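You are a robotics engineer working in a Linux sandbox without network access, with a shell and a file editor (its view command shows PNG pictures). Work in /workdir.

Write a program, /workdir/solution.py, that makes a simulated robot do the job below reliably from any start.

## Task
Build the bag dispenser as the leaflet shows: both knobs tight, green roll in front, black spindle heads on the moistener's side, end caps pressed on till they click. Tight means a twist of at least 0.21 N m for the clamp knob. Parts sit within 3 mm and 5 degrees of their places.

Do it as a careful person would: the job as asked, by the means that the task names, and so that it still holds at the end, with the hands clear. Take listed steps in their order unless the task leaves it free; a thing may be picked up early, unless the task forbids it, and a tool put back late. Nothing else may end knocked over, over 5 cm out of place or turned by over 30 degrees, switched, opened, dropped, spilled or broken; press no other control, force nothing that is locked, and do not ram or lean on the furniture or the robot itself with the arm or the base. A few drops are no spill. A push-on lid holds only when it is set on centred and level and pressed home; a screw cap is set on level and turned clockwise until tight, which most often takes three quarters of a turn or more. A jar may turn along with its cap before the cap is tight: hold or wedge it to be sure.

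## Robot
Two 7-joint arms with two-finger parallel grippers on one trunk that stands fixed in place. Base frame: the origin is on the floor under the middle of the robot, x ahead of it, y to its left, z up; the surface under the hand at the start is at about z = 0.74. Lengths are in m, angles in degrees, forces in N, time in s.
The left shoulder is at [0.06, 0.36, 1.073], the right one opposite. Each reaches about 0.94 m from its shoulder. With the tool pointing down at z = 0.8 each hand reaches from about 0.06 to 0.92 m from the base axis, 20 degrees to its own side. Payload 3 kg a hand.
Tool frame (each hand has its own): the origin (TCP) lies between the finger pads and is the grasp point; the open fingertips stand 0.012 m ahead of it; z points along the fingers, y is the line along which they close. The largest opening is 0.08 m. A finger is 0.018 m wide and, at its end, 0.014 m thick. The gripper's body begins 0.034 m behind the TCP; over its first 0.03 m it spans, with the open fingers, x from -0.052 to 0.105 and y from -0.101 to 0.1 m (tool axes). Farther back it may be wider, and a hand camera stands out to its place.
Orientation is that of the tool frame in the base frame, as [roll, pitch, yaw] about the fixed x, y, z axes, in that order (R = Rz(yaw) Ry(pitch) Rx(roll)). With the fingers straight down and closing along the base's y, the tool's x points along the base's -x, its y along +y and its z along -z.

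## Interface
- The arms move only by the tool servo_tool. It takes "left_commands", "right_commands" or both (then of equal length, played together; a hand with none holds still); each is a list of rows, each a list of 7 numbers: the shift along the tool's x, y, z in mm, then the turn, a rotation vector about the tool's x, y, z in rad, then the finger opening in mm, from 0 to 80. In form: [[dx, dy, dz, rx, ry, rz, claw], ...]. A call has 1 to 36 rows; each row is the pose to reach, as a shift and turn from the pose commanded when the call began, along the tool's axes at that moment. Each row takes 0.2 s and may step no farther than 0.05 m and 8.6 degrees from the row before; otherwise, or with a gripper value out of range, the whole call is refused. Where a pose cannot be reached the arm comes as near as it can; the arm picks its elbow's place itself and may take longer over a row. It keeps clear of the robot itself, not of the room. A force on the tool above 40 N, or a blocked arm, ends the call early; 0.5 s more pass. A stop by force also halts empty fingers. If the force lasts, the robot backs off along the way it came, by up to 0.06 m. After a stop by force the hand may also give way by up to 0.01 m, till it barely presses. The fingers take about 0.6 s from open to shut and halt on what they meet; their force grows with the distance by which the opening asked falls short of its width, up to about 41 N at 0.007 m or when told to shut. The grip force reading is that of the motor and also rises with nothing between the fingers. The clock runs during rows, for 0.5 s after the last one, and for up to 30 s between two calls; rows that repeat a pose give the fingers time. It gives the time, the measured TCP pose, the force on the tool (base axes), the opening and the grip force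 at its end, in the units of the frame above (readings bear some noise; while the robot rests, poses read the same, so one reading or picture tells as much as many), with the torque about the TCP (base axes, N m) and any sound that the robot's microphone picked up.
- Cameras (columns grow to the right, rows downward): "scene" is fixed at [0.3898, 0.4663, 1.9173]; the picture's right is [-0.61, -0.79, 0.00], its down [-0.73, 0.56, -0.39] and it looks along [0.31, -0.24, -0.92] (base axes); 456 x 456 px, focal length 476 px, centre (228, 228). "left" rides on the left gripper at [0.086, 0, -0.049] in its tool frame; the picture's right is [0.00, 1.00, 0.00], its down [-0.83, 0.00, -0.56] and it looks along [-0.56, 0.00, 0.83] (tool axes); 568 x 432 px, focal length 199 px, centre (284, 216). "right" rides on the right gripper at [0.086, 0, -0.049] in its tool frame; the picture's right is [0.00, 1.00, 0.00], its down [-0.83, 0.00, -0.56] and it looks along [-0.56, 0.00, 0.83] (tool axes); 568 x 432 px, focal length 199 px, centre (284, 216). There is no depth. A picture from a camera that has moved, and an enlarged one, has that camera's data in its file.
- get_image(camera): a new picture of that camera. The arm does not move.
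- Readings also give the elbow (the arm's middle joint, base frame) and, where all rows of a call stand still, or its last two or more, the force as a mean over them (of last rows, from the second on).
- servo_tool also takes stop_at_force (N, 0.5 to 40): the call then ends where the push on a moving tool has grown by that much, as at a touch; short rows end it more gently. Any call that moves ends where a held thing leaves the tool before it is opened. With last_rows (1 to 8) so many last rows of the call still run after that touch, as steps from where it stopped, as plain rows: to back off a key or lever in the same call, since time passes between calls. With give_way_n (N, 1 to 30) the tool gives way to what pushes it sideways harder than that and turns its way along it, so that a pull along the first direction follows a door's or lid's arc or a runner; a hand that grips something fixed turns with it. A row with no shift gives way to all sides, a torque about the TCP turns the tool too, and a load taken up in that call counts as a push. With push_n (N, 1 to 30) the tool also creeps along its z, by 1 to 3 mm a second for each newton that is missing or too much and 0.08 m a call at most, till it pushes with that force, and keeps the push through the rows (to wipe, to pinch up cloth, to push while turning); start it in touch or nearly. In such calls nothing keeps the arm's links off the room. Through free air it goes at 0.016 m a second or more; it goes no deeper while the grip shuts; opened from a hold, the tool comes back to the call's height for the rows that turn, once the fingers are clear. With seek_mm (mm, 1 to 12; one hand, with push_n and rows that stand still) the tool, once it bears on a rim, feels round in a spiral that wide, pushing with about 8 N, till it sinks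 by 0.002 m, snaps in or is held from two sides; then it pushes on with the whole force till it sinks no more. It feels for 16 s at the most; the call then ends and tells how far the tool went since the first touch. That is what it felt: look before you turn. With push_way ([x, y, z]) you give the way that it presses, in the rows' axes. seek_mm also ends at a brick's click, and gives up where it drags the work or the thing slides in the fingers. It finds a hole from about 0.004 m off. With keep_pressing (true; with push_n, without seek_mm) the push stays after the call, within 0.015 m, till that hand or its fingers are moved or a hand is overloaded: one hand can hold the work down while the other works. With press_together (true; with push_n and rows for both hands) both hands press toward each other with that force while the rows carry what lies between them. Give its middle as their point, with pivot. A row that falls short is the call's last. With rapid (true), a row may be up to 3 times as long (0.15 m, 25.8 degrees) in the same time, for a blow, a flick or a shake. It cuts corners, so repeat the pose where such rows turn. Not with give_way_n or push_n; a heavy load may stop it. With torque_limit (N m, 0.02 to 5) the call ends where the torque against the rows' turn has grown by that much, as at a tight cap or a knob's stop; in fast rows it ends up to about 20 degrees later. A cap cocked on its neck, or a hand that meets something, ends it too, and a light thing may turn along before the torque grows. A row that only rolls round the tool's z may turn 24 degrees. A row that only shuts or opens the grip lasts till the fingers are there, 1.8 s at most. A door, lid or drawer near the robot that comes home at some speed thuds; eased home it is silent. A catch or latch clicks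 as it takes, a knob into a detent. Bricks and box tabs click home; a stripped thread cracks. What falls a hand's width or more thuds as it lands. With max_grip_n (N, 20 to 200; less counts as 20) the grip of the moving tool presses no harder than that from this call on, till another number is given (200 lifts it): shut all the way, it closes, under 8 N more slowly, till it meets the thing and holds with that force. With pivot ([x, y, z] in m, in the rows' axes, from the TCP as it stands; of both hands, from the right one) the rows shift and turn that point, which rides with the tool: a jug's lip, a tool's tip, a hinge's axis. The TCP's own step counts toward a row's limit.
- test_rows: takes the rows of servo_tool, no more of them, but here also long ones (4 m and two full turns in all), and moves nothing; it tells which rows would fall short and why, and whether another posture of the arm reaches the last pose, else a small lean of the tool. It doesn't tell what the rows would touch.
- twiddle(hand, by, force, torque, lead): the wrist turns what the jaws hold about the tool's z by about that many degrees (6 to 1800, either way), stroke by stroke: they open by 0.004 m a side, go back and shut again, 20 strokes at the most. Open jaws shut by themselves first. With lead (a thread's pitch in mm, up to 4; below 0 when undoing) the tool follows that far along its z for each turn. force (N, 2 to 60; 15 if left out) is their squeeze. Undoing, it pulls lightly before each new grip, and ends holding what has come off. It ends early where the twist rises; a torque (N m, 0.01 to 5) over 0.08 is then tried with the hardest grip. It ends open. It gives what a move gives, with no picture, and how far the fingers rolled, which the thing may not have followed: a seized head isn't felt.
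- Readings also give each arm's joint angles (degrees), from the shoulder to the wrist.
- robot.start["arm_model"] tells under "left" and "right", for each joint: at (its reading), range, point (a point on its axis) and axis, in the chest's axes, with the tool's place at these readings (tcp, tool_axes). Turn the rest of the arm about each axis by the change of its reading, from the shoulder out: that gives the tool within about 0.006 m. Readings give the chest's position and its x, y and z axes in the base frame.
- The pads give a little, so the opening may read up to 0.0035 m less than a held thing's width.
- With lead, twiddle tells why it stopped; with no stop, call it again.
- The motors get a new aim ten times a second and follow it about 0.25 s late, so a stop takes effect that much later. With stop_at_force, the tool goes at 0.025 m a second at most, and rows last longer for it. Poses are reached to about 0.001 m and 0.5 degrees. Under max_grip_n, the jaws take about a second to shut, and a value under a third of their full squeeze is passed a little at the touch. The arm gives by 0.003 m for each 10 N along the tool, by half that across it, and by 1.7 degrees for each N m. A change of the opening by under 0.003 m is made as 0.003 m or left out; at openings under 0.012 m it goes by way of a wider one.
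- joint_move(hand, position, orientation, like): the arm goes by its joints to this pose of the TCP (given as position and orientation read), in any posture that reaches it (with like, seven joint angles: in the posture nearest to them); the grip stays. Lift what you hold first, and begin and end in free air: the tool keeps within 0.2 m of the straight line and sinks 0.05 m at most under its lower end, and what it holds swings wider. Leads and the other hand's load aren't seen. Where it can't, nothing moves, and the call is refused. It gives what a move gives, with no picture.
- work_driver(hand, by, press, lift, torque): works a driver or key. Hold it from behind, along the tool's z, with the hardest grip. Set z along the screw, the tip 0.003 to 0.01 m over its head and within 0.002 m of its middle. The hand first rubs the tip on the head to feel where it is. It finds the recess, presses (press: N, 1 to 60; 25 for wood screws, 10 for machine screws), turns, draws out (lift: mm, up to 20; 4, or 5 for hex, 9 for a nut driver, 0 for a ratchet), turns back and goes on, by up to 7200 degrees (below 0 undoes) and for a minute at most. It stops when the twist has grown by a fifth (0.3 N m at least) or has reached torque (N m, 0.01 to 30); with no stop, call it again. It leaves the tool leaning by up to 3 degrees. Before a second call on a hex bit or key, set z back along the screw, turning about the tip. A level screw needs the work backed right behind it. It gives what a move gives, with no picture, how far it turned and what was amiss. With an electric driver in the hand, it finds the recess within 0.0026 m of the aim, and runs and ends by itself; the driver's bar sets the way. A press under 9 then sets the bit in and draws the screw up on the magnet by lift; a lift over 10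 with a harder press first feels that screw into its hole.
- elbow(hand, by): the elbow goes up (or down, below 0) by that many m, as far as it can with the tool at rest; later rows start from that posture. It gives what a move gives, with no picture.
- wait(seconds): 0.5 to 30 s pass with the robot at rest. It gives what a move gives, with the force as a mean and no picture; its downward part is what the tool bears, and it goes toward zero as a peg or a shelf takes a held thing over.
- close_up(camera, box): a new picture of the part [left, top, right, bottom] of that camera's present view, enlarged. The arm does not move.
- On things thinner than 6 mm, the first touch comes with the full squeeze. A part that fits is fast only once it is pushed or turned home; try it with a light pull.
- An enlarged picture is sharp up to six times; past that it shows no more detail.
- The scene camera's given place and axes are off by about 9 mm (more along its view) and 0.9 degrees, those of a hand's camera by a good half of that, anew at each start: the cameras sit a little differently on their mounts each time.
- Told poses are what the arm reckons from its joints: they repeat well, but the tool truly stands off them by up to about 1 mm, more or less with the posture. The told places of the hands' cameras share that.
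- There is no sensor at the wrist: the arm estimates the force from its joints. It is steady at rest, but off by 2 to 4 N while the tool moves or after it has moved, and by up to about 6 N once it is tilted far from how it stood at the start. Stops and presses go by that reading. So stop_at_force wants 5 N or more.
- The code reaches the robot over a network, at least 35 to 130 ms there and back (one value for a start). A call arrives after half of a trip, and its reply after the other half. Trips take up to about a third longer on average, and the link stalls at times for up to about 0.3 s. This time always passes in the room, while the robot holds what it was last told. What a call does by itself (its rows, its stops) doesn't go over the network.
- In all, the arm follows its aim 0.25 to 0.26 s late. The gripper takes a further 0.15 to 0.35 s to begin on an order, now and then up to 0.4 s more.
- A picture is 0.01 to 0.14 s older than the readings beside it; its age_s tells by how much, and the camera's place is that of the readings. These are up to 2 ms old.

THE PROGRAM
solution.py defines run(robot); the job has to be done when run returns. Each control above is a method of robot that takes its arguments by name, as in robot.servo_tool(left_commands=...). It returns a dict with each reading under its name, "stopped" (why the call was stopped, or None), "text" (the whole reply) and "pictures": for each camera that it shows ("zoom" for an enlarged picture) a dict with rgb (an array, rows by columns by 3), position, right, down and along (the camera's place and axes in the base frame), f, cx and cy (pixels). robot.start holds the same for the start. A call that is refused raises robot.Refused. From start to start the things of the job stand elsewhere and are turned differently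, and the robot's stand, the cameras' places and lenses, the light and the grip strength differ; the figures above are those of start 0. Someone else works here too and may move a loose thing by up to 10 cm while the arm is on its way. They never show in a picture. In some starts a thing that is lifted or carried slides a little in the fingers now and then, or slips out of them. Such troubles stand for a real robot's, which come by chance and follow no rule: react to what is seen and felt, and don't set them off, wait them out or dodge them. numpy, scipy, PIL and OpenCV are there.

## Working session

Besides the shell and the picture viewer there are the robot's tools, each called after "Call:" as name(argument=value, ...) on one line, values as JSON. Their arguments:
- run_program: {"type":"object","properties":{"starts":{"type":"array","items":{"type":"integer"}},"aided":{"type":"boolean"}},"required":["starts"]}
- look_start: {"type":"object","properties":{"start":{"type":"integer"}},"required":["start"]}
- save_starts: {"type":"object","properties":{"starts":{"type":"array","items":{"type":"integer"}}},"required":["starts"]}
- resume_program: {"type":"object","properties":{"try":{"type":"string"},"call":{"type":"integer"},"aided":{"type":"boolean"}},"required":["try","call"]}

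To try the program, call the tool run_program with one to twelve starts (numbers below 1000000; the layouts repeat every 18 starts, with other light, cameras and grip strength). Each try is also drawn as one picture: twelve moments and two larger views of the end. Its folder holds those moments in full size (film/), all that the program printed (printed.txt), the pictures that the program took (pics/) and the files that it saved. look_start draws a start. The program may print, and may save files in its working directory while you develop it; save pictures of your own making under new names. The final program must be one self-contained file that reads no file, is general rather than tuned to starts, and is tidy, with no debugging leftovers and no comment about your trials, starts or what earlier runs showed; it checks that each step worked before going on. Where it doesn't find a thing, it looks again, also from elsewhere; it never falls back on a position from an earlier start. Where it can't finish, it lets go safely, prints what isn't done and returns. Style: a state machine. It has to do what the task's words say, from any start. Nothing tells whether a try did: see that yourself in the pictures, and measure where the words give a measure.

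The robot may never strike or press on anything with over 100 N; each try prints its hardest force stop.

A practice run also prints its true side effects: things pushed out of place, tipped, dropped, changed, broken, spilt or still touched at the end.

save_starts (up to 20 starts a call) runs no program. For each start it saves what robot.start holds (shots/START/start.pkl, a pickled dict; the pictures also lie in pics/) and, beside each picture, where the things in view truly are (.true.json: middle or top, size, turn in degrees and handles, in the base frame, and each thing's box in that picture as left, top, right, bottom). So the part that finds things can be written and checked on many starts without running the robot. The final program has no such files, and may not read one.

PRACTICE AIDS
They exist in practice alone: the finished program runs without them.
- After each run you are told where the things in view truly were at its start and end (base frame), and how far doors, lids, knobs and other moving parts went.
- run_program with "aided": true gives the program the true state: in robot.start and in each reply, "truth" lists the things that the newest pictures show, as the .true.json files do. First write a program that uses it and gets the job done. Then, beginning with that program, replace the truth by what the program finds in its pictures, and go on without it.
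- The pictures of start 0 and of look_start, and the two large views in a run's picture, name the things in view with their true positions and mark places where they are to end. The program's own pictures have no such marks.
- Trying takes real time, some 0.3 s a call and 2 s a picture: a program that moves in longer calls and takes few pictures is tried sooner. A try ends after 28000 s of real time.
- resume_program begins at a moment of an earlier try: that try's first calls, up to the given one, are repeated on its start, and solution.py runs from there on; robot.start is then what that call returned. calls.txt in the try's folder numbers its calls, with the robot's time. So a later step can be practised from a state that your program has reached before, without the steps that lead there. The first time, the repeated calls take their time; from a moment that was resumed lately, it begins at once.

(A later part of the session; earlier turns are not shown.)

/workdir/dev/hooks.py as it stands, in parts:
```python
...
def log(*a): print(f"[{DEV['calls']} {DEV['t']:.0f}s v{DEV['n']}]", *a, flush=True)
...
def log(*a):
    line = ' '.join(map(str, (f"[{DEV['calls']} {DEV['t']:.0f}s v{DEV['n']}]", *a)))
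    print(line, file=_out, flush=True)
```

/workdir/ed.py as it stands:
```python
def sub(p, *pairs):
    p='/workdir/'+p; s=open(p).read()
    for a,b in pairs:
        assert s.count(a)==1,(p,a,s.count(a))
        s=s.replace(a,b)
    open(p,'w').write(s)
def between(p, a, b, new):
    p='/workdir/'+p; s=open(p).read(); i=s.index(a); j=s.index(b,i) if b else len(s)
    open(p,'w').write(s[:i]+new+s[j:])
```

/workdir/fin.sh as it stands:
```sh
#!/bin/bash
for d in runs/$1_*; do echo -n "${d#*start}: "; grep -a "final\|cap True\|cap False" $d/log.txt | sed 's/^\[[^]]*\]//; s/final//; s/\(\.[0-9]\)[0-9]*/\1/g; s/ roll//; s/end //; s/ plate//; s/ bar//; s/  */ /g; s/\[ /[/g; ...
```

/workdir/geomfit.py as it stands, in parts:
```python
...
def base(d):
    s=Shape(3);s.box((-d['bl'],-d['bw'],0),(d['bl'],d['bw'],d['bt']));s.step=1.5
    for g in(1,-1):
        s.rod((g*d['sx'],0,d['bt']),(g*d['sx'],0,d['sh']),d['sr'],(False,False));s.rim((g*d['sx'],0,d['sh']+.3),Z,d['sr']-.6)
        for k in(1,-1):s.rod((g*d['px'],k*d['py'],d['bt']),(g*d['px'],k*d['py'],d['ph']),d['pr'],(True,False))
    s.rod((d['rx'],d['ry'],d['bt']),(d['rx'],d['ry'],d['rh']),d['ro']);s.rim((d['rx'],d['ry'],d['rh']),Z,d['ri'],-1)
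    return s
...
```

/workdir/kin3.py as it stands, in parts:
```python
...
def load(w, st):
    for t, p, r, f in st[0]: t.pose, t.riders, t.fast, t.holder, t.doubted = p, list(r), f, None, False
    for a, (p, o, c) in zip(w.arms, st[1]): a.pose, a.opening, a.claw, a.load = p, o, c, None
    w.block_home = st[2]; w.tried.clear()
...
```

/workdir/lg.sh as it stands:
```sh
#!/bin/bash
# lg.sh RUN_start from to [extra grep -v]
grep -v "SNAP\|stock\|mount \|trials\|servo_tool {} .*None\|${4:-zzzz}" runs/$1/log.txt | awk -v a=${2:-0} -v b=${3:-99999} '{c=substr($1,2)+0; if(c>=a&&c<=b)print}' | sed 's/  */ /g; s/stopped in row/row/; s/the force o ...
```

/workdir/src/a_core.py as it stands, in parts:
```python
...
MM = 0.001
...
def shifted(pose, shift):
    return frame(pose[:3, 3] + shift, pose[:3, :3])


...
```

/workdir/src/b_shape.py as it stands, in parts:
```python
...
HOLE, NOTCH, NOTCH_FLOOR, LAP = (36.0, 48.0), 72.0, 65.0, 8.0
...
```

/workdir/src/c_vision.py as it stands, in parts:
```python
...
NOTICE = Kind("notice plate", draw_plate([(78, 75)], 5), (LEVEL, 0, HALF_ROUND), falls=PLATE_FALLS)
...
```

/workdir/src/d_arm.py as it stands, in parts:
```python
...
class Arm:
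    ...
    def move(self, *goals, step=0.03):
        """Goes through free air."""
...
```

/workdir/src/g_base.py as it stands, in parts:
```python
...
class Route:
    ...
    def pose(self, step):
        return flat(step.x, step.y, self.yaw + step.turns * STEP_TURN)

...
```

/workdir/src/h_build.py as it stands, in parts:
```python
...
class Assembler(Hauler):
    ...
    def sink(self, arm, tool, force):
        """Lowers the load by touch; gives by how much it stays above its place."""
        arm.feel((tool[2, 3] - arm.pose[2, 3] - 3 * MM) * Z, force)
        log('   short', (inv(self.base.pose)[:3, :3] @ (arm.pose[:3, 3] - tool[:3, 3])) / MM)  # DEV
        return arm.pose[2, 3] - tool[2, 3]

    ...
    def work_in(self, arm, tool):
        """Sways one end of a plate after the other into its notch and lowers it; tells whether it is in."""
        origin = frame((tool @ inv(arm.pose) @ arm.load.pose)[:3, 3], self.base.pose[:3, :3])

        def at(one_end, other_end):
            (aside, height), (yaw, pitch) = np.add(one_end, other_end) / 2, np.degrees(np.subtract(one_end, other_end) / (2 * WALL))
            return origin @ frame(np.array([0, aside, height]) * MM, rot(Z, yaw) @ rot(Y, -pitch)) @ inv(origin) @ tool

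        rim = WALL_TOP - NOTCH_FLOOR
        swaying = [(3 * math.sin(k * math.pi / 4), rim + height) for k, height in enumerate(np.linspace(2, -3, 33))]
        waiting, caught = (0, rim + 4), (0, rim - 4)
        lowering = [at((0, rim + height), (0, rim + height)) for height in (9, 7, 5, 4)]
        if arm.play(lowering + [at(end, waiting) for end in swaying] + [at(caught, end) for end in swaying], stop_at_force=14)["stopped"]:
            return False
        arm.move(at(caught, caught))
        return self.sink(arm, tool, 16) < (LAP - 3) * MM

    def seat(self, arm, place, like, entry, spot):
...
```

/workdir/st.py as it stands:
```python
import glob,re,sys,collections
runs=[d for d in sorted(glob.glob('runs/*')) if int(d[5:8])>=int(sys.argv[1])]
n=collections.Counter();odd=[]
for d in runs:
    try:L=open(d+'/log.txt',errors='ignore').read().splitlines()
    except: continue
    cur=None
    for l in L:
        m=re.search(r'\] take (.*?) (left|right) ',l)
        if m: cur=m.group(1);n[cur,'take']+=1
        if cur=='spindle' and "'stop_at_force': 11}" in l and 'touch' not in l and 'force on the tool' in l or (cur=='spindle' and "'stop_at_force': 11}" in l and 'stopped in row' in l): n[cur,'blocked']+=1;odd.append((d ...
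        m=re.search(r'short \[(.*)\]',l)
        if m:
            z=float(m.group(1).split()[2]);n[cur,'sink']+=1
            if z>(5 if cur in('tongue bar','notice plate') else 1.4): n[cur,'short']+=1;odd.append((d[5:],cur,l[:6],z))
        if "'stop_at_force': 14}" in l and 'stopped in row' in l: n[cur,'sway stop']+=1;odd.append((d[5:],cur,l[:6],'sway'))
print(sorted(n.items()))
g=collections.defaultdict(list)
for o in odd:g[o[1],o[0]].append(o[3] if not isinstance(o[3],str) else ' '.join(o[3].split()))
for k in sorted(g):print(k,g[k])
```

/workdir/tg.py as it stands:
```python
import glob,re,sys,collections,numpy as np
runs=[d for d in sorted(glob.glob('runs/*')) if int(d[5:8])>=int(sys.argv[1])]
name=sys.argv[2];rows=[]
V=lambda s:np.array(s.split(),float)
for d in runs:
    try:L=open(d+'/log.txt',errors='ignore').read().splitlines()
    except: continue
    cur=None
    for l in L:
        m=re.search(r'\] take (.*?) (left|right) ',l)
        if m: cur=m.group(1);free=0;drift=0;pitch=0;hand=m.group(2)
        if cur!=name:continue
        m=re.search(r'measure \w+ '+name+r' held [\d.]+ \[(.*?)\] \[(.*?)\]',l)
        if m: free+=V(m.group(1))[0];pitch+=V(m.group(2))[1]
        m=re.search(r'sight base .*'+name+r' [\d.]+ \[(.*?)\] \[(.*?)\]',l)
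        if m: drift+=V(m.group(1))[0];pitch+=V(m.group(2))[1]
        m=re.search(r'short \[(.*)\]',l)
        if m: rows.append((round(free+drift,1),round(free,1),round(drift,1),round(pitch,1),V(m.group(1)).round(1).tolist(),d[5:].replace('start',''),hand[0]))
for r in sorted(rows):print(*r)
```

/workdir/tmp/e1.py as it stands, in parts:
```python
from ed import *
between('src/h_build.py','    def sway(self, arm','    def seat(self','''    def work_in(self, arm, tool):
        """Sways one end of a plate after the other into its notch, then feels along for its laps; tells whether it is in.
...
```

```bash
cd /workdir && cat dev/m_full.py; cat dev/m_tq.py | head -20; cat build.py; PYTHONPATH=.:$PYTHONPATH python3 - <<'EOF'
from ed import sub
sub('src/h_build.py',('''        """Sways one end of a plate after the other into its notch and lowers it; tells whether it is in."""
''','''        """Sways one end of a plate after the other into its notch and lowers it; tells whether it is in.

        Where it comes to rest on the notches' floors, its laps have missed the walls, and it is tried a little to either side.
        """
'''),('''        arm.move(at(caught, caught))
        return self.sink(arm, tool, 16) < (LAP - 3) * MM
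''','''        for along in (0, 3, -3):
            shift = along * MM * self.base.pose[:3, 0]
            arm.move(shifted(at(caught, caught), shift))
            short = self.sink(arm, shifted(tool, shift), 16) / MM
            if not LAP - 3 < short < LAP + 4:
                break
        return short <= LAP - 3
'''))
EOF
grep -n "def feel" -A14 src/d_arm.py; grep -n "def move" -A16 src/d_arm.py
```

```text
# torque profile of a wound-down knob
_tighten = Assembler.tighten
class Done(BaseException): pass
def tighten(self, knob, side):
    _tighten(self, knob, side); arm = self.hand_for(side); home = self.over_knob(side)
    at = lambda turn: home @ drawn(0, 0, 0, turn)
    arm.move(home, step=0.015)
    for rep in range(2):
        arm.move(at(-SWING)); arm.set_claw(0); m0 = arm.torque[2]; prof = []
        for t in np.arange(-SWING, SWING, 3):
            arm.play([at(t + 3)] * 2, at(t)); prof.append(arm.torque[2] - m0)
        g = arm.torque[2]; arm.set_claw(37); log('PROF', np.array(prof), round(g - arm.torque[2], 2))
    for gripping, limit in ((0, .12), (0, .16), (0, .21), (1, .21), (1, .21), (1, .25), (1, .25), (1, .3), (1, .35), (1, .45)):
        arm.move(at(-SWING)); arm.set_claw(0 if gripping else 37)
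        r = arm.play([at(t) for t in np.linspace(-SWING, SWING, 21)[1:]], at(-SWING), torque_limit=limit); g = arm.torque[2]
        turn = heading((inv(home) @ arm.pose)[:3, 0]); arm.set_claw(37)
        log('LIM', gripping, limit, bool(r['stopped']), round(turn, 1), round(g - arm.torque[2], 2), r[arm.name + '_finger_force'])
    arm.move(home, shifted(home, 0.06 * Z), step=0.015)
    if side < 0: raise Done()
Assembler.tighten = tighten
import sys,glob
s=''.join(open(f).read() for f in sorted(glob.glob('/workdir/src/*.py')))
if len(sys.argv)==1: s=''.join(l for l in s.splitlines(True) if not l.rstrip().endswith('# DEV'))
else:
    s+=open('/workdir/dev/hooks.py').read()
    if len(sys.argv)>2: s+='\n'+'\n'.join(sys.argv[2:])+'\n'
    s+=open(f'/workdir/dev/m_{sys.argv[1]}.py').read()
compile(s,'solution.py','exec');open('/workdir/solution.py','w').write(s);print(len(s.splitlines()),'lines')
164:    def feel(self, shift, force, step=1.5 * MM):
165-        """Goes straight on slowly and stops at a touch; gives the reply."""
166-        count = int(np.linalg.norm(shift) / step) + 1
167-        return self.play([shifted(self.pose, shift * (k + 1) / count) for k in range(count)], stop_at_force=force)
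168-
169-    def set_claw(self, claw):
170-        self.claw = float(np.clip(claw, 0, 80))
171-        return self.play([self.pose] * 3)
172-
173-    def look(self, centre=None, radius=0.0):
174-        """A whole picture, or an enlarged one that holds a ball about a point."""
175-        if centre is None:
176-            return View(self, self.robot.get_image(camera=self.name)["pictures"][self.name])
177-        local = apply(inv(self.pose @ self.mount), centre)
178-        half_size = np.array([284.0, 216.0])
132:    def move(self, *goals, step=0.03):
133-        """Goes through free air."""
134-        for _ in range(2):
135-            corners = (self.pose, *goals)
136-            reply = self.play([pose for a, b in zip(corners, goals) for pose in self.between(a, b, step)])
137-            distance, angle = gap(self.pose, goals[-1])
138-            if not reply["stopped"] and distance < 0.005 and angle < 3:
139-                return
140-            log('   missed', D(inv(goals[-1]) @ self.pose), reply['text'].splitlines()[-1])  # DEV
141-            if not reply["stopped"] and np.linalg.norm(self.force) > 15:
142-                self.play([self.pose] * 3, goals[-1])
143-                raise Trouble(f"something is in the {self.name} hand's way")
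144-            if LEFT_THE_TOOL not in (reply["stopped"] or ""):
145-                if reply["stopped"] or distance > 0.015 or angle > 6:
146-                    break
147-                goals = goals[-1:]
148-        raise Trouble(f"the {self.name} hand did not get there: {reply['stopped'] or 'out of reach'}")
```

```bash
cd /workdir && PYTHONPATH=.:$PYTHONPATH python3 - <<'EOF'
from ed import sub
sub('src/h_build.py',('''            shift = along * MM * self.base.pose[:3, 0]
            arm.move(shifted(at(caught, caught), shift))
            short = self.sink(arm, shifted(tool, shift), 16) / MM
''','''            arm.move(shifted(at(caught, caught), along * MM * self.base.pose[:3, 0]))
            short = self.sink(arm, tool, 16) / MM
'''))
EOF
cat > dev/m_bias.py <<'EOF'
# plates are aimed 3.5 mm off along their length on purpose
_work_in = Assembler.work_in
def work_in(self, arm, tool):
    bias = 3.5 * (1 if arm.load.kind is NOTICE else -1) * (1 if int(self.base.pose[0, 3] * 1e4) % 2 else -1)
    log('   BIAS', bias)
    return _work_in(self, arm, shifted(tool, bias * MM * self.base.pose[:3, 0]))
Assembler.work_in = work_in
EOF
python3 build.py bias
```

```text
2510 lines
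```

Call:
run_program(starts=[170,171,172])

```text
start 170: the program ran to its end; ended at 1867 s after 879 calls; force stops 1, the hardest at 40 N; side effects: none; picture: runs/070_start170/film.png
truly, at the start (base frame, m): dispenser base middle [0.781, 0.031, 0.754], turned 161.0 degrees; dispenser cheek middle [0.842, -0.168, 0.782], turned -93.0 degrees; dispenser cheek middle [0.957, 0.261, 0.782], turned 62.0 degrees; green produce roll middle [0.622, 0.36, 0.765], turned 153.0 degrees; roll spindle middle [0.65, -0.358, 0.766], turned -174.0 degrees; red produce roll middle [0.742, 0.249, 0.765], turned 180.0 degrees; roll spindle middle [0.71, -0.354, 0.766], turned -174.0 degrees; tongue bar middle [0.897, 0.455, 0.771], turned -76.0 degrees; notice plate middle [0.951, 0.469, 0.785], turned -76.0 degrees; finger moistener middle [0.807, -0.332, 0.756], turned 44.0 degrees; clamp knob middle [0.609, -0.183, 0.755], turned -84.0 degrees; clamp knob middle [0.684, -0.194, 0.755], turned -71.0 degrees; end cap middle [0.717, 0.53, 0.751], turned 157.0 degrees; end cap middle [0.82, 0.492, 0.751], turned 149.0 degrees; spindle rest middle [0.679, -0.344, 0.754], turned -86.0 degrees
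truly, at the end (base frame, m): dispenser base middle [0.655, 0.005, 0.754], turned -89.0 degrees; dispenser cheek middle [0.657, -0.086, 0.79], turned -90.0 degrees; dispenser cheek middle [0.653, 0.096, 0.79], turned 92.0 degrees; green produce roll middle [0.619, 0.003, 0.792], turned 1.0 degrees; roll spindle middle [0.619, 0.002, 0.795], turned -178.0 degrees; red produce roll middle [0.692, 0.007, 0.792], turned -179.0 degrees; roll spindle middle [0.692, 0.003, 0.795], turned -178.0 degrees; tongue bar middle [0.584, 0.004, 0.832], turned -89.0 degrees; notice plate middle [0.727, 0.008, 0.846], turned -88.0 degrees; finger moistener middle [0.596, -0.113, 0.764], turned 56.0 degrees; clamp knob middle [0.652, 0.12, 0.768], turned -87.0 degrees; clamp knob middle [0.658, -0.11, 0.768], turned -77.0 degrees; end cap middle [0.617, 0.081, 0.795], turned 2.0 degrees; end cap middle [0.69, 0.081, 0.795], turned 1.0 degrees; bread bag roll middle [0.674, -0.687, 0.762], turned 0.0 degrees; spindle rest middle [0.679, -0.344, 0.754], turned -86.0 degrees
While trying to press the end caps on: the end cap has slipped in the fingers.
The dispenser is built.

start 171: the program ran to its end; ended at 1586 s after 758 calls; force stops 0; side effects: none; picture: runs/070_start171/film.png
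truly, at the start (base frame, m): dispenser base middle [0.792, 0.141, 0.754], turned 142.0 degrees; dispenser cheek middle [0.91, -0.177, 0.782], turned 3.0 degrees; dispenser cheek middle [0.894, 0.367, 0.782], turned 83.0 degrees; green produce roll middle [0.621, 0.4, 0.765], turned 149.0 degrees; roll spindle middle [0.668, -0.221, 0.766], turned -166.0 degrees; red produce roll middle [0.734, 0.428, 0.765], turned 155.0 degrees; roll spindle middle [0.727, -0.209, 0.766], turned -166.0 degrees; tongue bar middle [0.885, 0.55, 0.771], turned -117.0 degrees; notice plate middle [0.935, 0.524, 0.785], turned -117.0 degrees; finger moistener middle [0.802, -0.09, 0.756], turned 35.0 degrees; clamp knob middle [0.595, -0.087, 0.755], turned 54.0 degrees; clamp knob middle [0.659, -0.071, 0.755], turned -90.0 degrees; end cap middle [0.744, 0.528, 0.751], turned 155.0 degrees; end cap middle [0.678, 0.591, 0.751], turned 144.0 degrees; spindle rest middle [0.695, -0.203, 0.754], turned -78.0 degrees
truly, at the end (base frame, m): dispenser base middle [0.684, 0.127, 0.754], turned -92.0 degrees; dispenser cheek middle [0.682, 0.036, 0.79], turned -93.0 degrees; dispenser cheek middle [0.687, 0.218, 0.79], turned 87.0 degrees; green produce roll middle [0.648, 0.128, 0.792], turned 179.0 degrees; roll spindle middle [0.648, 0.126, 0.795], turned 179.0 degrees; red produce roll middle [0.721, 0.124, 0.792], turned -1.0 degrees; roll spindle middle [0.721, 0.122, 0.795], turned -2.0 degrees; tongue bar middle [0.612, 0.131, 0.828], turned -91.0 degrees; notice plate middle [0.756, 0.124, 0.842], turned -92.0 degrees; finger moistener middle [0.619, 0.012, 0.764], turned 63.0 degrees; clamp knob middle [0.688, 0.242, 0.768], turned 50.0 degrees; clamp knob middle [0.681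, 0.012, 0.768], turned -110.0 degrees; end cap middle [0.722, 0.201, 0.795], turned -1.0 degrees; end cap middle [0.65, 0.205, 0.795], turned 178.0 degrees; bread bag roll middle [0.674, -0.587, 0.762], turned 0.0 degrees; snack bag roll middle [0.674, -0.662, 0.762], turned 0.0 degrees
The dispenser is built.

start 172: the program ran to its end; ended at 1674 s after 804 calls; force stops 0; side effects: none; picture: runs/070_start172/film.png
truly, at the start (base frame, m): dispenser base middle [0.799, 0.043, 0.754], turned -17.0 degrees; dispenser cheek middle [0.894, -0.164, 0.782], turned -85.0 degrees; dispenser cheek middle [0.975, 0.287, 0.782], turned 2.0 degrees; green produce roll middle [0.646, 0.321, 0.765], turned -171.0 degrees; roll spindle middle [0.621, -0.359, 0.766], turned -156.0 degrees; red produce roll middle [0.725, 0.28, 0.765], turned -176.0 degrees; roll spindle middle [0.677, -0.338, 0.766], turned -156.0 degrees; tongue bar middle [0.81, 0.456, 0.771], turned -90.0 degrees; notice plate middle [0.866, 0.456, 0.785], turned -90.0 degrees; finger moistener middle [0.817, -0.351, 0.756], turned 139.0 degrees; clamp knob middle [0.643, -0.154, 0.755], turned -120.0 degrees; clamp knob middle [0.718, -0.153, 0.755], turned -79.0 degrees; end cap middle [0.629, 0.435, 0.751], turned -146.0 degrees; end cap middle [0.736, 0.476, 0.751], turned 143.0 degrees; spindle rest middle [0.644, -0.337, 0.754], turned -69.0 degrees
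truly, at the end (base frame, m): dispenser base middle [0.664, 0.071, 0.754], turned -88.0 degrees; dispenser cheek middle [0.668, -0.02, 0.79], turned -89.0 degrees; dispenser cheek middle [0.661, 0.162, 0.79], turned 91.0 degrees; green produce roll middle [0.629, 0.069, 0.792], turned 2.0 degrees; roll spindle middle [0.629, 0.067, 0.795], turned -177.0 degrees; red produce roll middle [0.7, 0.073, 0.792], turned -177.0 degrees; roll spindle middle [0.701, 0.069, 0.795], turned -177.0 degrees; tongue bar middle [0.593, 0.069, 0.828], turned -87.0 degrees; notice plate middle [0.737, 0.073, 0.842], turned -87.0 degrees; finger moistener middle [0.607, -0.048, 0.764], turned 157.0 degrees; clamp knob middle [0.669, -0.044, 0.768], turned -113.0 degrees; clamp knob middle [0.66, 0.186, 0.768], turned 48.0 degrees; end cap middle [0.697, 0.148, 0.795], turned 3.0 degrees; end cap middle [0.625, 0.146, 0.795], turned -177.0 degrees; bread bag roll middle [0.674, -0.687, 0.762], turned 0.0 degrees; spindle rest middle [0.645, -0.337, 0.754], turned -69.0 degrees
The dispenser is built.
```

```bash
cd /workdir && ./fin.sh 070; grep -a "BIAS" -A9 runs/070_start17[12]/log.txt | grep -a "BIAS\|short" | cut -c1-100; echo; W=200 ./lg.sh 070_start170 0 9999 | grep -a -n "STATE\|TROUBLE\|turned\|wound\|force on\|40" | cut -c1-150 | head -60
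```

```text
170:  cap True -0.2 cap True -3.0 cheek[-0.7 0.1 -1.4] cheek[0.2 0.4 -0.5] knob[-0.1 0.1 -0.3] knob[0.7 -0.0 -0.2] red[-1.2 -0.4 -0.0] spindle[0.3 0.0 -0.6] cap[-0.3 -0.0 2.4] green[0.2 0.5 -0.3] spindle[-0.3 -0.2 0.3] cap[-1.9 0.9 2.7] notice[-0.4 1.5 -0.3] tongue[-0.6 -0.3 0.4] moistener[0.4 -0.3 0.4]
171:  cap True -0.3 cap True -2.2 cheek[0.1 0.5 0.0] cheek[-0.4 -0.2 -0.2] knob[0.2 0.0 -0.8] knob[0.0 -0.1 -0.4] red[0.3 -0.1 0.3] spindle[0.7 0.3 -1.0] cap[-0.0 -0.6 1.7] green[-0.3 -0.2 0.4] spindle[-0.0 -0.0 -0.1] cap[-1.8 -0.0 2.1] notice[-0.8 0.3 -0.3] tongue[-0.8 0.2 0.6] moistener[0.9 -0.8 0.3]
172:  cap True -1.1 cap True -2.3 cheek[0.1 -0.0 0.4] cheek[-0.1 -0.1 0.0] knob[0.3 -0.5 -0.9] knob[0.3 0.0 -0.4] red[-1.5 -1.6 0.6] spindle[0.4 -0.2 -0.9] cap[-0.4 -1.2 2.1] green[0.2 -0.5 0.5] spindle[0.0 -0.3 -0.1] cap[-1.3 0.0 2.6] notice[-0.7 -0.1 0.0] tongue[0.4 0.5 0.1] moistener[1.3 -0.9 0.5]
runs/070_start171/log.txt:[679 1425s v182]    BIAS -3.5
runs/070_start171/log.txt-[683 1444s v182]    short [ 1.66 -0.    0.65]
runs/070_start171/log.txt:[710 1485s v190]    BIAS -3.5
runs/070_start171/log.txt-[714 1504s v190]    short [1.85 0.18 1.26]
runs/070_start172/log.txt:[722 1506s v196]    BIAS -3.5
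runs/070_start172/log.txt-[726 1525s v196]    short [0.17 0.88 9.33]
runs/070_start172/log.txt-[728 1530s v196]    short [ 3.34 -0.14  1.43]
runs/070_start172/log.txt:[752 1566s v204]    BIAS 3.5
runs/070_start172/log.txt-[756 1585s v204]    short [0.34 0.98 8.12]
runs/070_start172/log.txt-[758 1589s v204]    short [2.73 0.9  8.13]
runs/070_start172/log.txt-[760 1593s v204]    short [-2.87  0.79  0.12]

1:[0 0s v0] STATE SURVEY
2:[19 41s v8] STATE BASE
3:[19 41s v8] route 57 ['cheek'] [781. 32.2 740. ] [0. 0. 160.7]
11:[39 102s v12] STATE BASE
12:[39 102s v12] route 57 [] [781. 32.2 740. ] [0. 0. 160.7]
20:[58 140s v17] measure right base 0.54 [0.59 0.73 -0. ] [0. 0. -0.61]
40:[110 240s v29] haul 3 (0, 1) right 0 0.0 [-2.6 -0.5 -9.8] 7.4 [504.8 -71.5 768.3] [180. -0.3 30.5]
51:[140 301s v37] measure right base 0.83 [0.77 -0.18 0. ] [0. 0. -0.14]
56:[154 328s v40] measure right base 0.85 [0.17 3.54 0. ] [0. 0. -0.73]
57:[157 340s v41] measure left base 0.79 [0.52 0.13 0. ] [0. 0. -0.25]
60:[163 353s v42] STATE BASE
61:[163 353s v42] STATE CHEEKS
73:[194 406s v51] measure left cheek 0.58 [-0.21 -0.74 0. ] [0. 0. -0.04]
80:[219 440s v58] sight base 0.63 [-0.23 -0.14 0.6 ] [-0.13 -0.14 -0.18] cheek 0.84 [0.17 -0.07 -0.39] [0.14 0.04 -0.23]
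81:[219 440s v58] left cheek [0.08 0. -0.74]
82:[219 440s v58] STATE KNOBS
83:[219 440s v58] take knob right [684. -193.6 770. ] [-180. 0. -120.] [659.7 -109.4 790.9] [179.9 -0.2 -104.7]
84:[221 449s v58] left joint_move {'hand': 'left', 'position': [0.5983, 0.5198, 0.9993], 'orientation': [-179.70000000000002, 0.4000000000000133, -179
95:[253 490s v68] turned [0.83 0.71 -0.08] [0.1 0.03 1.13]
98:[268 541s v72] wound [7.23 5.93] [-0.02 0. -0.03]
100:[279 586s v74] wound [7.23 5.93 4.39] [-0.02 0. -0.03 0. 0.01 0.07]
102:[290 636s v76] wound [7.23 5.93 4.39 2.73] [-0.02 0. -0.03 0. 0.01 0.07 -0.14 -0.01 -0.02]
104:[301 682s v78] wound [7.23 5.93 4.39 2.73 1.22] [-0.02 0. -0.03 0. 0.01 0.07 -0.14 -0.01 -0.02 0. -0.02 -0.02]
106:[309 713s v80] wound [7.23 5.93 4.39 2.73 1.22 0.22] [-0.02 0. -0.03 0. 0.01 0.07 -0.14 -0.01 -0.02 0. -0.02 -0.02 -0.01 -0.03]
108:[314 728s v82] wound [7.23 5.93 4.39 2.73 1.22 0.22 -0.07] [-0.02 0. -0.03 0. 0.01 0.07 -0.14 -0.01 -0.02 0. -0.02 -0.02 -0.01 -0.03 0.44]
110:[319 745s v84] wound [7.23 5.93 4.39 2.73 1.22 0.22 -0.07 -0.08] [-0.02 0. -0.03 0. 0.01 0.07 -0.14 -0.01 -0.02 0. -0.02 -0.02 -0.01 -0.03 0.44 0.
112:[324 761s v86] wound [7.23 5.93 4.39 2.73 1.22 0.22 -0.07 -0.08 -0.08] [-0.02 0. -0.03 0. 0.01 0.07 -0.14 -0.01 -0.02 0. -0.02 -0.02 -0.01 -0.03 0
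114:[329 778s v88] wound [7.23 5.93 4.39 2.73 1.22 0.22 -0.07 -0.08 -0.08 -0.09] [-0.02 0. -0.03 0. 0.01 0.07 -0.14 -0.01 -0.02 0. -0.02 -0.02 -0.01 -
119:[340 808s v92] sight base 0.69 [1.76 -1.65 0.27] [0. -0.05 -0.12] knob 0.71 [0.07 0.64 0.52] [-0.1 0.06 -0. ]
127:[366 836s v100] turned [0.41 0.47 -0.52] [0. -0.18 0.9 ]
128:[370 840s v102] sight base 0.78 [0.56 -0.66 0.2 ] [0.07 -0.14 -0.08] knob 0.75 [0.58 -0.61 0.41] [0. 0.02 0. ]
130:[381 887s v104] wound [7.28 5.18] [0.01 0.04 0.02]
132:[392 934s v106] wound [7.28 5.18 3.81] [0.01 0.04 0.02 0.01 0.05 -0.03]
133:[403 980s v108] sight base 0.50 [0.15 -0.23 0.01] [-0.02 0.21 0.17] knob 0.69 [0.08 -0.73 -1.59] [-0.06 0.03 0. ]
134:[403 980s v108] wound [7.28 5.18 3.81 2.32] [0.01 0.04 0.02 0.01 0.05 -0.03 0.04 0.03 -0.03]
136:[414 1026s v110] wound [7.28 5.18 3.81 2.32 0.81] [0.01 0.04 0.02 0.01 0.05 -0.03 0.04 0.03 -0.03 -0.02 -0.01 0.03]
138:[419 1042s v112] wound [7.28 5.18 3.81 2.32 0.81 0.23] [0.01 0.04 0.02 0.01 0.05 -0.03 0.04 0.03 -0.03 -0.02 -0.01 0.03 0. ]
140:[424 1059s v114] wound [7.28 5.18 3.81 2.32 0.81 0.23 -0.46] [0.01 0.04 0.02 0.01 0.05 -0.03 0.04 0.03 -0.03 -0.02 -0.01 0.03 0. 0.02]
142:[429 1075s v116] wound [7.28 5.18 3.81 2.32 0.81 0.23 -0.46 -0.49] [0.01 0.04 0.02 0.01 0.05 -0.03 0.04 0.03 -0.03 -0.02 -0.01 0.03 0. 0.02 0.23]
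144:[434 1090s v118] wound [7.28 5.18 3.81 2.32 0.81 0.23 -0.46 -0.49 -0.62] [0.01 0.04 0.02 0.01 0.05 -0.03 0.04 0.03 -0.03 -0.02 -0.01 0.03 0. 0.02 
145:[435 1093s v118] STATE ROLLS
156:[467 1140s v128] sight base 0.65 [-1. -0.71 -0.52] [-0.08 -0.02 -0.59] spindle 0.84 [-0.35 0.03 -0.75] [0.01 3.31 -0.41]
169:[523 1220s v140] measure right spindle 0.71 [2.18 -0.26 0. ] [0. 0. 0.18]
170:[524 1224s v140] right servo_tool {'stop_at_force': 15} [655.4 -429.9 771.8] [-179.9 12.1 -86.1] F [-0.7 0.5 0.5] M [-0.18 -0.04 -0.01] w 37.9 0.1
178:[559 1267s v148] STATE CAPS
186:[571 1293s v151] TROUBLE CAPS the end cap has slipped in the fingers
187:[571 1293s v151] STATE RECOVER
188:[574 1302s v151] STATE SURVEY
191:[604 1387s v165] STATE BASE
192:[604 1387s v165] STATE CHEEKS
193:[604 1387s v165] STATE KNOBS
194:[604 1387s v165] STATE ROLLS
195:[604 1387s v165] STATE CAPS
198:[607 1400s v166] left servo_tool {'stop_at_force': 15} [841.2 477. 756.4] [179.9 -0.1 167. ] F [1.5 -0.5 -0.1] M [0.05 0.31 0.06] w 38.2 0.0 | Non
199:[613 1406s v167] measure left end cap held 0.75 [-0.29 0.24 0.01] [0. -0.28 0.01]
206:[637 1440s v175] sight base 0.80 [-0.07 -0.3 -0.54] [-0.16 0. 0.09] end cap 0.84 [1.06 -0.48 1.28] [0. 0.14 -0.95]
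207:[637 1440s v175] left end cap [1.16 -0.2 1.81]
237:[703 1534s v193] cap True -3.0340673354828236
241:[718 1556s v199] STATE PLATES
248:[727 1583s v202] left servo_tool {'stop_at_force': 15} [843.8 440.9 813. ] [-179.9 0.1 104. ] F [1.7 -1.4 -1.5] M [0.26 0.13 0.24] w 44.7 0.1 | No
```

```bash
cd /workdir && W=200 ./lg.sh 070_start170 160 256 "measure\|stop_at_force': 15"; W=200 ./lg.sh 070_start170 335 372; W=200 ./lg.sh 070_start170 450 480; W=200 ./lg.sh 070_start170 725 880 "measure\|stop_at_force': 14"
```

```text
[160 349s v41] haul 6 (0, 1) left 0 0.0 [-1.4 6. 0.1] 7.4 [656.8 120.6 768. ] [180. 0.3 90.8]
[163 353s v42] STATE BASE
[163 353s v42] STATE CHEEKS
[163 353s v42] take cheek right [852.1 -199.8 815. ] [180. 12. 177.3] [659.5 -58.5 823. ] [-180. 12. -179.2]
[176 378s v46] sight base 0.57 [-1.89 -0.35 0.44] [-0.01 -0.03 0.09] cheek 0.72 [0.05 0.04 0.01] [0.04 -0.01 0.03]
[182 383s v48] sight base 0.69 [-0.07 0.81 0.6 ] [-0.11 0.03 0.01] cheek 0.73 [-0. -0.02 -0. ] [-0.01 -0. 0.02]
[187 392s v48] right servo_tool {'stop_at_force': 8} [659.9 -56.3 822.8] [-179.9 12.2 -179.2] F [-2.1 -0.8 2.4] M [-0.06 -0.29 0.17] w 5.0 36.5 | None {}
[187 392s v48] short [-0.2 0.29 -1.03]
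[191 396s v50] sight base 0.76 [-0.08 -0.02 0.16] [0. 0.2 0.13] cheek 0.65 [-0.19 0.12 -1.38] [0.04 0.09 -0.07]
[191 396s v50] left cheek [-0.13 0.01 -0.76]
[191 396s v50] take cheek left [925.7 245.4 815. ] [169. 24.6 147.1] [638. 67.9 823.4] [179.8 25. -179.1]
[204 423s v54] sight base 0.57 [1.02 0.05 0.3 ] [0. 0.03 -0.51] cheek 0.84 [-0.01 0.24 0.37] [0.3 0.03 0. ]
[210 428s v56] sight base 0.67 [-0.19 0.01 0.01] [0.03 0.08 0. ] cheek 0.85 [-0.01 0.2 -0.12] [-0.35 -0.06 -0.02]
[215 437s v56] left servo_tool {'stop_at_force': 8} [638.6 67.7 821.9] [179.7 24.7 -179.7] F [1.7 0.3 2.5] M [-0.1 0.03 0.29] w 5.0 35.8 | None {}
[215 437s v56] short [-0.23 0.04 -0.47]
[219 440s v58] sight base 0.63 [-0.23 -0.14 0.6 ] [-0.13 -0.14 -0.18] cheek 0.84 [0.17 -0.07 -0.39] [0.14 0.04 -0.23]
[219 440s v58] left cheek [0.08 0. -0.74]
[219 440s v58] STATE KNOBS
[219 440s v58] take knob right [684. -193.6 770. ] [-180. 0. -120.] [659.7 -109.4 790.9] [179.9 -0.2 -104.7]
[221 449s v58] left joint_move {'hand': 'left', 'position': [0.5983, 0.5198, 0.9993], 'orientation': [-179.70000000000002, 0.4000000000000133, -179.9], 'like': [-17, 7, 0, 120, 0, 53, -17]} [598.1 520
[233 466s v62] sight base 0.64 [-1.76 -0.33 -0.21] [0.07 0.11 0.7 ] knob 0.64 [-0. 0.03 -2.44] [-0.09 -0. 0. ]
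[239 471s v64] sight base 0.58 [0.11 -0.26 -0.02] [0.01 0.06 0.08] knob 0.71 [0.13 0.59 -0.49] [-0.13 0.15 0. ]
[244 478s v64] right servo_tool {'stop_at_force': 8} [660.3 -109. 794. ] [179.8 1.5 -103.9] F [-0.3 1.6 0.8] M [-0.15 -0.17 0.1 ] w 27.9 36.0 | row 9 (right hand): touch
[244 478s v64] short [-0.04 -0.19 0.52]
[248 481s v66] sight base 0.69 [0.2 -0.08 -0.44] [-0.13 -0.04 -0.12] knob 0.71 [-0.03 -0.04 -0.32] [-0.02 -0.04 -0. ]
[248 481s v66] left knob [-0.2 0.24 -0.1 ]
[251 484s v68] sight base 0.70 [0.2 -0.67 -0.86] [0.01 -0.07 -0.05]
[253 490s v68] turned [0.83 0.71 -0.08] [0.1 0.03 1.13]
[337 800s v90] measure left knob held 0.74 [0.13 0.04 -0.07] [1.19 0.09 0. ]
[340 808s v92] sight base 0.69 [1.76 -1.65 0.27] [0. -0.05 -0.12] knob 0.71 [0.07 0.64 0.52] [-0.1 0.06 -0. ]
[346 813s v94] sight base 0.64 [-0.09 -0.23 0.22] [0.05 -0.07 -0.02] knob 0.72 [-0.24 -0.35 -0.34] [0.35 0.23 0. ]
[352 817s v96] sight base 0.65 [0.12 0.12 0.22] [0.02 -0.09 -0. ] knob 0.75 [0.02 0.07 0.02] [-0.02 0.15 -0. ]
[357 824s v96] left servo_tool {'stop_at_force': 8} [656.6 119.6 790.3] [179.7 1.6 105.1] F [1.8 0.5 0.1] M [-0.11 0.14 0.25] w 28.2 35.5 | row 9 (left hand): touch
[357 824s v96] short [-0.21 -0.62 0.7 ]
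[361 828s v98] sight base 0.81 [-0.74 0.55 -0.49] [0.13 0.08 0.35] knob 0.81 [-0.18 -0.6 -0.35] [-0.01 0.07 -0. ]
[361 828s v98] left knob [0.5 -0.42 0.02]
[364 830s v100] sight base 0.77 [0.01 -0.08 -0.23] [0.11 0.01 0.01]
[366 836s v100] turned [0.41 0.47 -0.52] [0. -0.18 0.9 ]
[370 840s v102] sight base 0.78 [0.56 -0.66 0.2 ] [0.07 -0.14 -0.08] knob 0.75 [0.58 -0.61 0.41] [0. 0.02 0. ]
[450 1114s v124] sight base 0.49 [-0.22 -0.17 0.75] [-0.06 0.01 0.03] red roll 0.43 [-0.04 0.05 -0.03] [0.01 -0.02 -0.09]
[455 1120s v124] take spindle right [714.7 -429. 772. ] [-180. 12. -86.5] [694.1 -70.9 802.7] [180. 12. -88.4]
[457 1126s v125] measure right spindle 0.69 [1.85 -0.5 0. ] [0. 0. 0.35]
[458 1130s v125] right servo_tool {'stop_at_force': 15} [715.1 -426.6 771.6] [179.9 11.9 -86.1] F [-1.4 0.6 0.8] M [-0.01 -0.15 0.01] w 37.6 0.0 | None {}
[464 1136s v126] measure right spindle held 0.88 [0.44 -0.26 0.28] [-0. 0.07 0.15]
[467 1140s v128] sight base 0.65 [-1. -0.71 -0.52] [-0.08 -0.02 -0.59] spindle 0.84 [-0.35 0.03 -0.75] [0.01 3.31 -0.41]
[473 1144s v130] sight base 0.67 [-0.56 0.3 -0.09] [-0.03 -0.03 0.04] spindle 0.77 [-0.2 0.01 0.03] [0. 0.02 -0.03]
[479 1149s v132] sight base 0.68 [0.43 0.2 -0.28] [-0.03 -0.01 -0.1 ] spindle 0.77 [-0.01 0. -0. ] [0. 0.01 -0.01]
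[727 1583s v202] left servo_tool {'stop_at_force': 15} [843.8 440.9 813. ] [-179.9 0.1 104. ] F [1.7 -1.4 -1.5] M [0.26 0.13 0.24] w 44.7 0.1 | None {}
[737 1598s v205] sight base 0.59 [-0.29 0.97 -0.08] [0.06 -0.11 -0.64] notice plate 0.82 [-0.48 -0.24 -0.27] [-0.16 0.43 -0.02]
[743 1603s v207] sight base 0.49 [-0.26 -0.45 0.08] [0.05 -0.11 -0.01] notice plate 0.88 [-0.02 -0.11 -0.03] [-0.03 0.01 -0.06]
[747 1608s v207] BIAS 3.5
[751 1628s v207] left servo_tool {'stop_at_force': 16} [727.7 2.5 878.1] [179.9 0.1 91.8] F [0.2 -0.2 -1.5] M [0.42 0.12 -0.15] w 5.0 36.1 | row 14 (left hand): touch
[751 1628s v207] short [0.63 0.27 8.11]
[753 1632s v207] left servo_tool {'stop_at_force': 16} [727.6 0.4 878.2] [179.4 0.6 92.3] F [2.1 -0.9 -0.9] M [0.27 -0.02 -0.17] w 5.1 35.4 | row 12 (left hand): touch
[753 1632s v207] short [2.72 0.1 8.2 ]
[755 1636s v207] left servo_tool {'stop_at_force': 16} [727.6 7.2 877. ] [180. 0.9 92.5] F [3.2 -0.6 -0.9] M [0.16 0.43 -0.45] w 5.1 36.2 | row 12 (left hand): touch
[755 1636s v207] short [-4.07 0.3 7.02]
[758 1638s v209] sight base 0.55 [0.29 0.53 -0.14] [-0.13 -0.11 -0.23] notice plate 0.87 [0.11 0.51 -0.37] [0.42 -0.27 -0.02]
[764 1644s v211] sight base 0.51 [-0.12 -0.46 -0.17] [0.08 -0.08 0.33] notice plate 0.86 [-0.05 -0.42 0.02] [-0.35 0.04 0.04]
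[768 1648s v211] BIAS 3.5
[772 1668s v211] left servo_tool {'stop_at_force': 16} [727.6 2.3 878.3] [179.8 -0.5 92.2] F [1.9 -1.8 0.8] M [0.4 0.07 -0.24] w 5.1 36.0 | row 14 (left hand): touch
[772 1668s v211] short [0.5 0.17 8.17]
[774 1672s v211] left servo_tool {'stop_at_force': 16} [728. -0.6 878.8] [180. 0.4 92.5] F [1.4 -0.2 0.2] M [0.31 0. -0.29] w 5.1 35.5 | row 13 (left hand): touch
[774 1672s v211] short [3.41 0.48 8.66]
[776 1676s v211] left servo_tool {'stop_at_force': 16} [727.1 7.3 875. ] [-179.9 1.1 92.2] F [2.2 -0.5 -0.3] M [-0.14 0.33 -0.12] w 5.1 35.8 | row 12 (left hand): touch
[776 1676s v211] short [-4.52 -0.17 4.87]
[780 1680s v213] sight base 0.44 [-0.51 0.4 0.37] [-0.27 -0.06 -0.31] notice plate 0.68 [0.04 0.17 0.62] [0.43 -0.01 -0.49]
[780 1680s v213] left notice plate [0.14 -0.64 0.53]
[780 1680s v213] take tongue bar left [789.7 428.3 775.5] [180. 0. 103.9] [584.2 4.6 833.2] [-179.7 0.1 91.8]
[783 1690s v214] left servo_tool {'stop_at_force': 15} [790.3 429.6 775.5] [180. -0.3 104.1] F [2.4 -0.1 -1.1] M [0.2 0.44 0.33] w 33.1 0.1 | None {}
[793 1705s v217] sight base 0.47 [1.53 -1.44 -0.76] [-0.16 0.05 -0.65] tongue bar 0.70 [-0.5 -0.4 0.75] [-0.22 0.55 -0.17]
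[799 1711s v219] sight base 0.56 [0.37 0.03 -0.34] [-0.13 -0.01 -0.14] tongue bar 0.67 [-0.11 -0.04 0.08] [-0.11 0.06 0.02]
[803 1716s v219] BIAS 3.5
[807 1735s v219] left servo_tool {'stop_at_force': 16} [583.2 2. 839.5] [179.6 1.1 91.3] F [1.4 0.9 -0.1] M [0.12 0.16 0.16] w 4.5 36.1 | row 12 (left hand): touch
[807 1735s v219] short [-1.02 0.33 7.29]
[809 1739s v219] left servo_tool {'stop_at_force': 16} [583.6 -3.4 840.3] [179.6 1.5 91.1] F [2.1 -0.4 -2.3] M [0.21 0.17 0.2 ] w 4.5 35.8 | row 13 (left hand): touch
[809 1739s v219] short [4.39 0.66 8.09]
[811 1744s v219] left servo_tool {'stop_at_force': 16} [583.1 4.2 837.7] [179.5 2.5 91.1] F [5.2 -1.4 -0.1] M [0.06 0.3 0.18] w 4.5 35.9 | row 13 (left hand): touch
[811 1744s v219] short [-3.22 0.26 5.49]
[814 1746s v221] sight base 0.82 [0.45 1.17 -1.03] [-0.04 -0.06 0.66] tongue bar 0.76 [-0.45 0. -0.18] [0.01 0.98 -0.03]
[820 1751s v223] sight base 0.78 [0.14 -0.02 -1.11] [-0.01 -0.08 -0.05] tongue bar 0.79 [-0.03 -0. 0.02] [0.01 0.05 0.02]
[824 1756s v223] BIAS -3.5
[828 1776s v223] left servo_tool {'stop_at_force': 16} [583.9 4.2 836.6] [179.3 1.7 91.4] F [1. -1.6 11.9] M [0.74 0.24 0.24] w 4.6 35.9 | None {}
[828 1776s v223] short [2.53 0.14 4.39]
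[832 1780s v225] sight base 0.52 [0.48 0.79 -2.32] [-0.07 -0.37 0.26] tongue bar 0.45 [0.03 0.27 1.29] [-0.24 0. -0.51]
[832 1780s v225] left tongue bar [-0.43 -0.59 2.42]
[834 1786s v226] slide 116.58701531937132 20 [752.4 418.6 759. ] [-180. 20. -166.1]
[840 1795s v228] slide 88.64344560603188 26 [779. 425.1 759. ] [-180. 26. -166.1]
[842 1802s v228] left servo_tool {'stop_at_force': 25} [865. 446.7 764.4] [179.7 26.1 -166.2] F [-0.2 -0.2 -2.9] M [0.05 -0.19 0.13] w 79.9 0.0 | None {'stops so far': '1, the hardest at 40 N'}
[844 1804s v229] STATE MOISTENER
[844 1804s v229] take moistener right [807. -330.7 763. ] [-180. 12. -130.4] [598. -115.2 769.5] [-179.9 11.6 -118.4]
[847 1814s v230] right servo_tool {'stop_at_force': 15} [808.1 -330.5 763. ] [-179.8 11.8 -130.3] F [-1.5 -0.3 -0.2] M [0. -0.32 0.01] w 53.8 0.0 | None {'stops so far': '1, the hardest at 40 N'}
[856 1826s v233] sight base 0.65 [-4.67 -0.66 -0.09] [-0.01 -0.01 -0.13] moistener 0.63 [-0.57 -0.67 0.39] [0.04 -0.36 -0. ]
[862 1832s v235] sight base 0.64 [0.03 0.4 -0.15] [0.04 0.04 -0.09] moistener 0.60 [0.15 0.2 -0.18] [-0.16 0.15 0. ]
[867 1838s v235] right servo_tool {'stop_at_force': 8} [597.8 -110.5 775.9] [179.5 13.2 -118.7] F [-0.3 -0.6 0.4] M [0.22 -0.06 -0.03] w 38.3 35.5 | row 7 (right hand): touch
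[867 1838s v235] short [0.93 0.55 5.28]
[872 1849s v237] sight base 0.68 [0.72 -0.04 -1.12] [0.1 -0.21 -0.03] moistener 0.83 [1.47 -1.11 0.57] [0.01 0.01 0. ]
[872 1849s v237] left moistener [0.82 -1. 1.1 ]
[872 1849s v237] STATE INSPECT
[878 1867s v239] final cheek 0.53 [-0.73 0.13 -1.42]
[878 1867s v239] final cheek 0.48 [0.29 0.4 -0.55]
[878 1867s v239] final knob 0.55 [-0.16 0.11 -0.38]
[878 1867s v239] final knob 0.82 [0.74 -0.01 -0.26]
[878 1867s v239] final red roll 0.54 [-1.27 -0.47 -0.01]
[878 1867s v239] final spindle 0.65 [0.3 0.03 -0.68]
[878 1867s v239] final end cap 0.76 [-0.37 -0.09 2.4 ]
[878 1867s v239] final green roll 0.56 [0.24 0.54 -0.31]
[878 1867s v239] final spindle 0.64 [-0.34 -0.25 0.35]
[878 1867s v239] final end cap 0.82 [-1.94 0.99 2.72]
[878 1867s v239] final notice plate 0.42 [-0.42 1.56 -0.35]
[878 1867s v239] final tongue bar 0.48 [-0.63 -0.35 0.47]
[878 1867s v239] final moistener 0.55 [0.47 -0.34 0.42]
```

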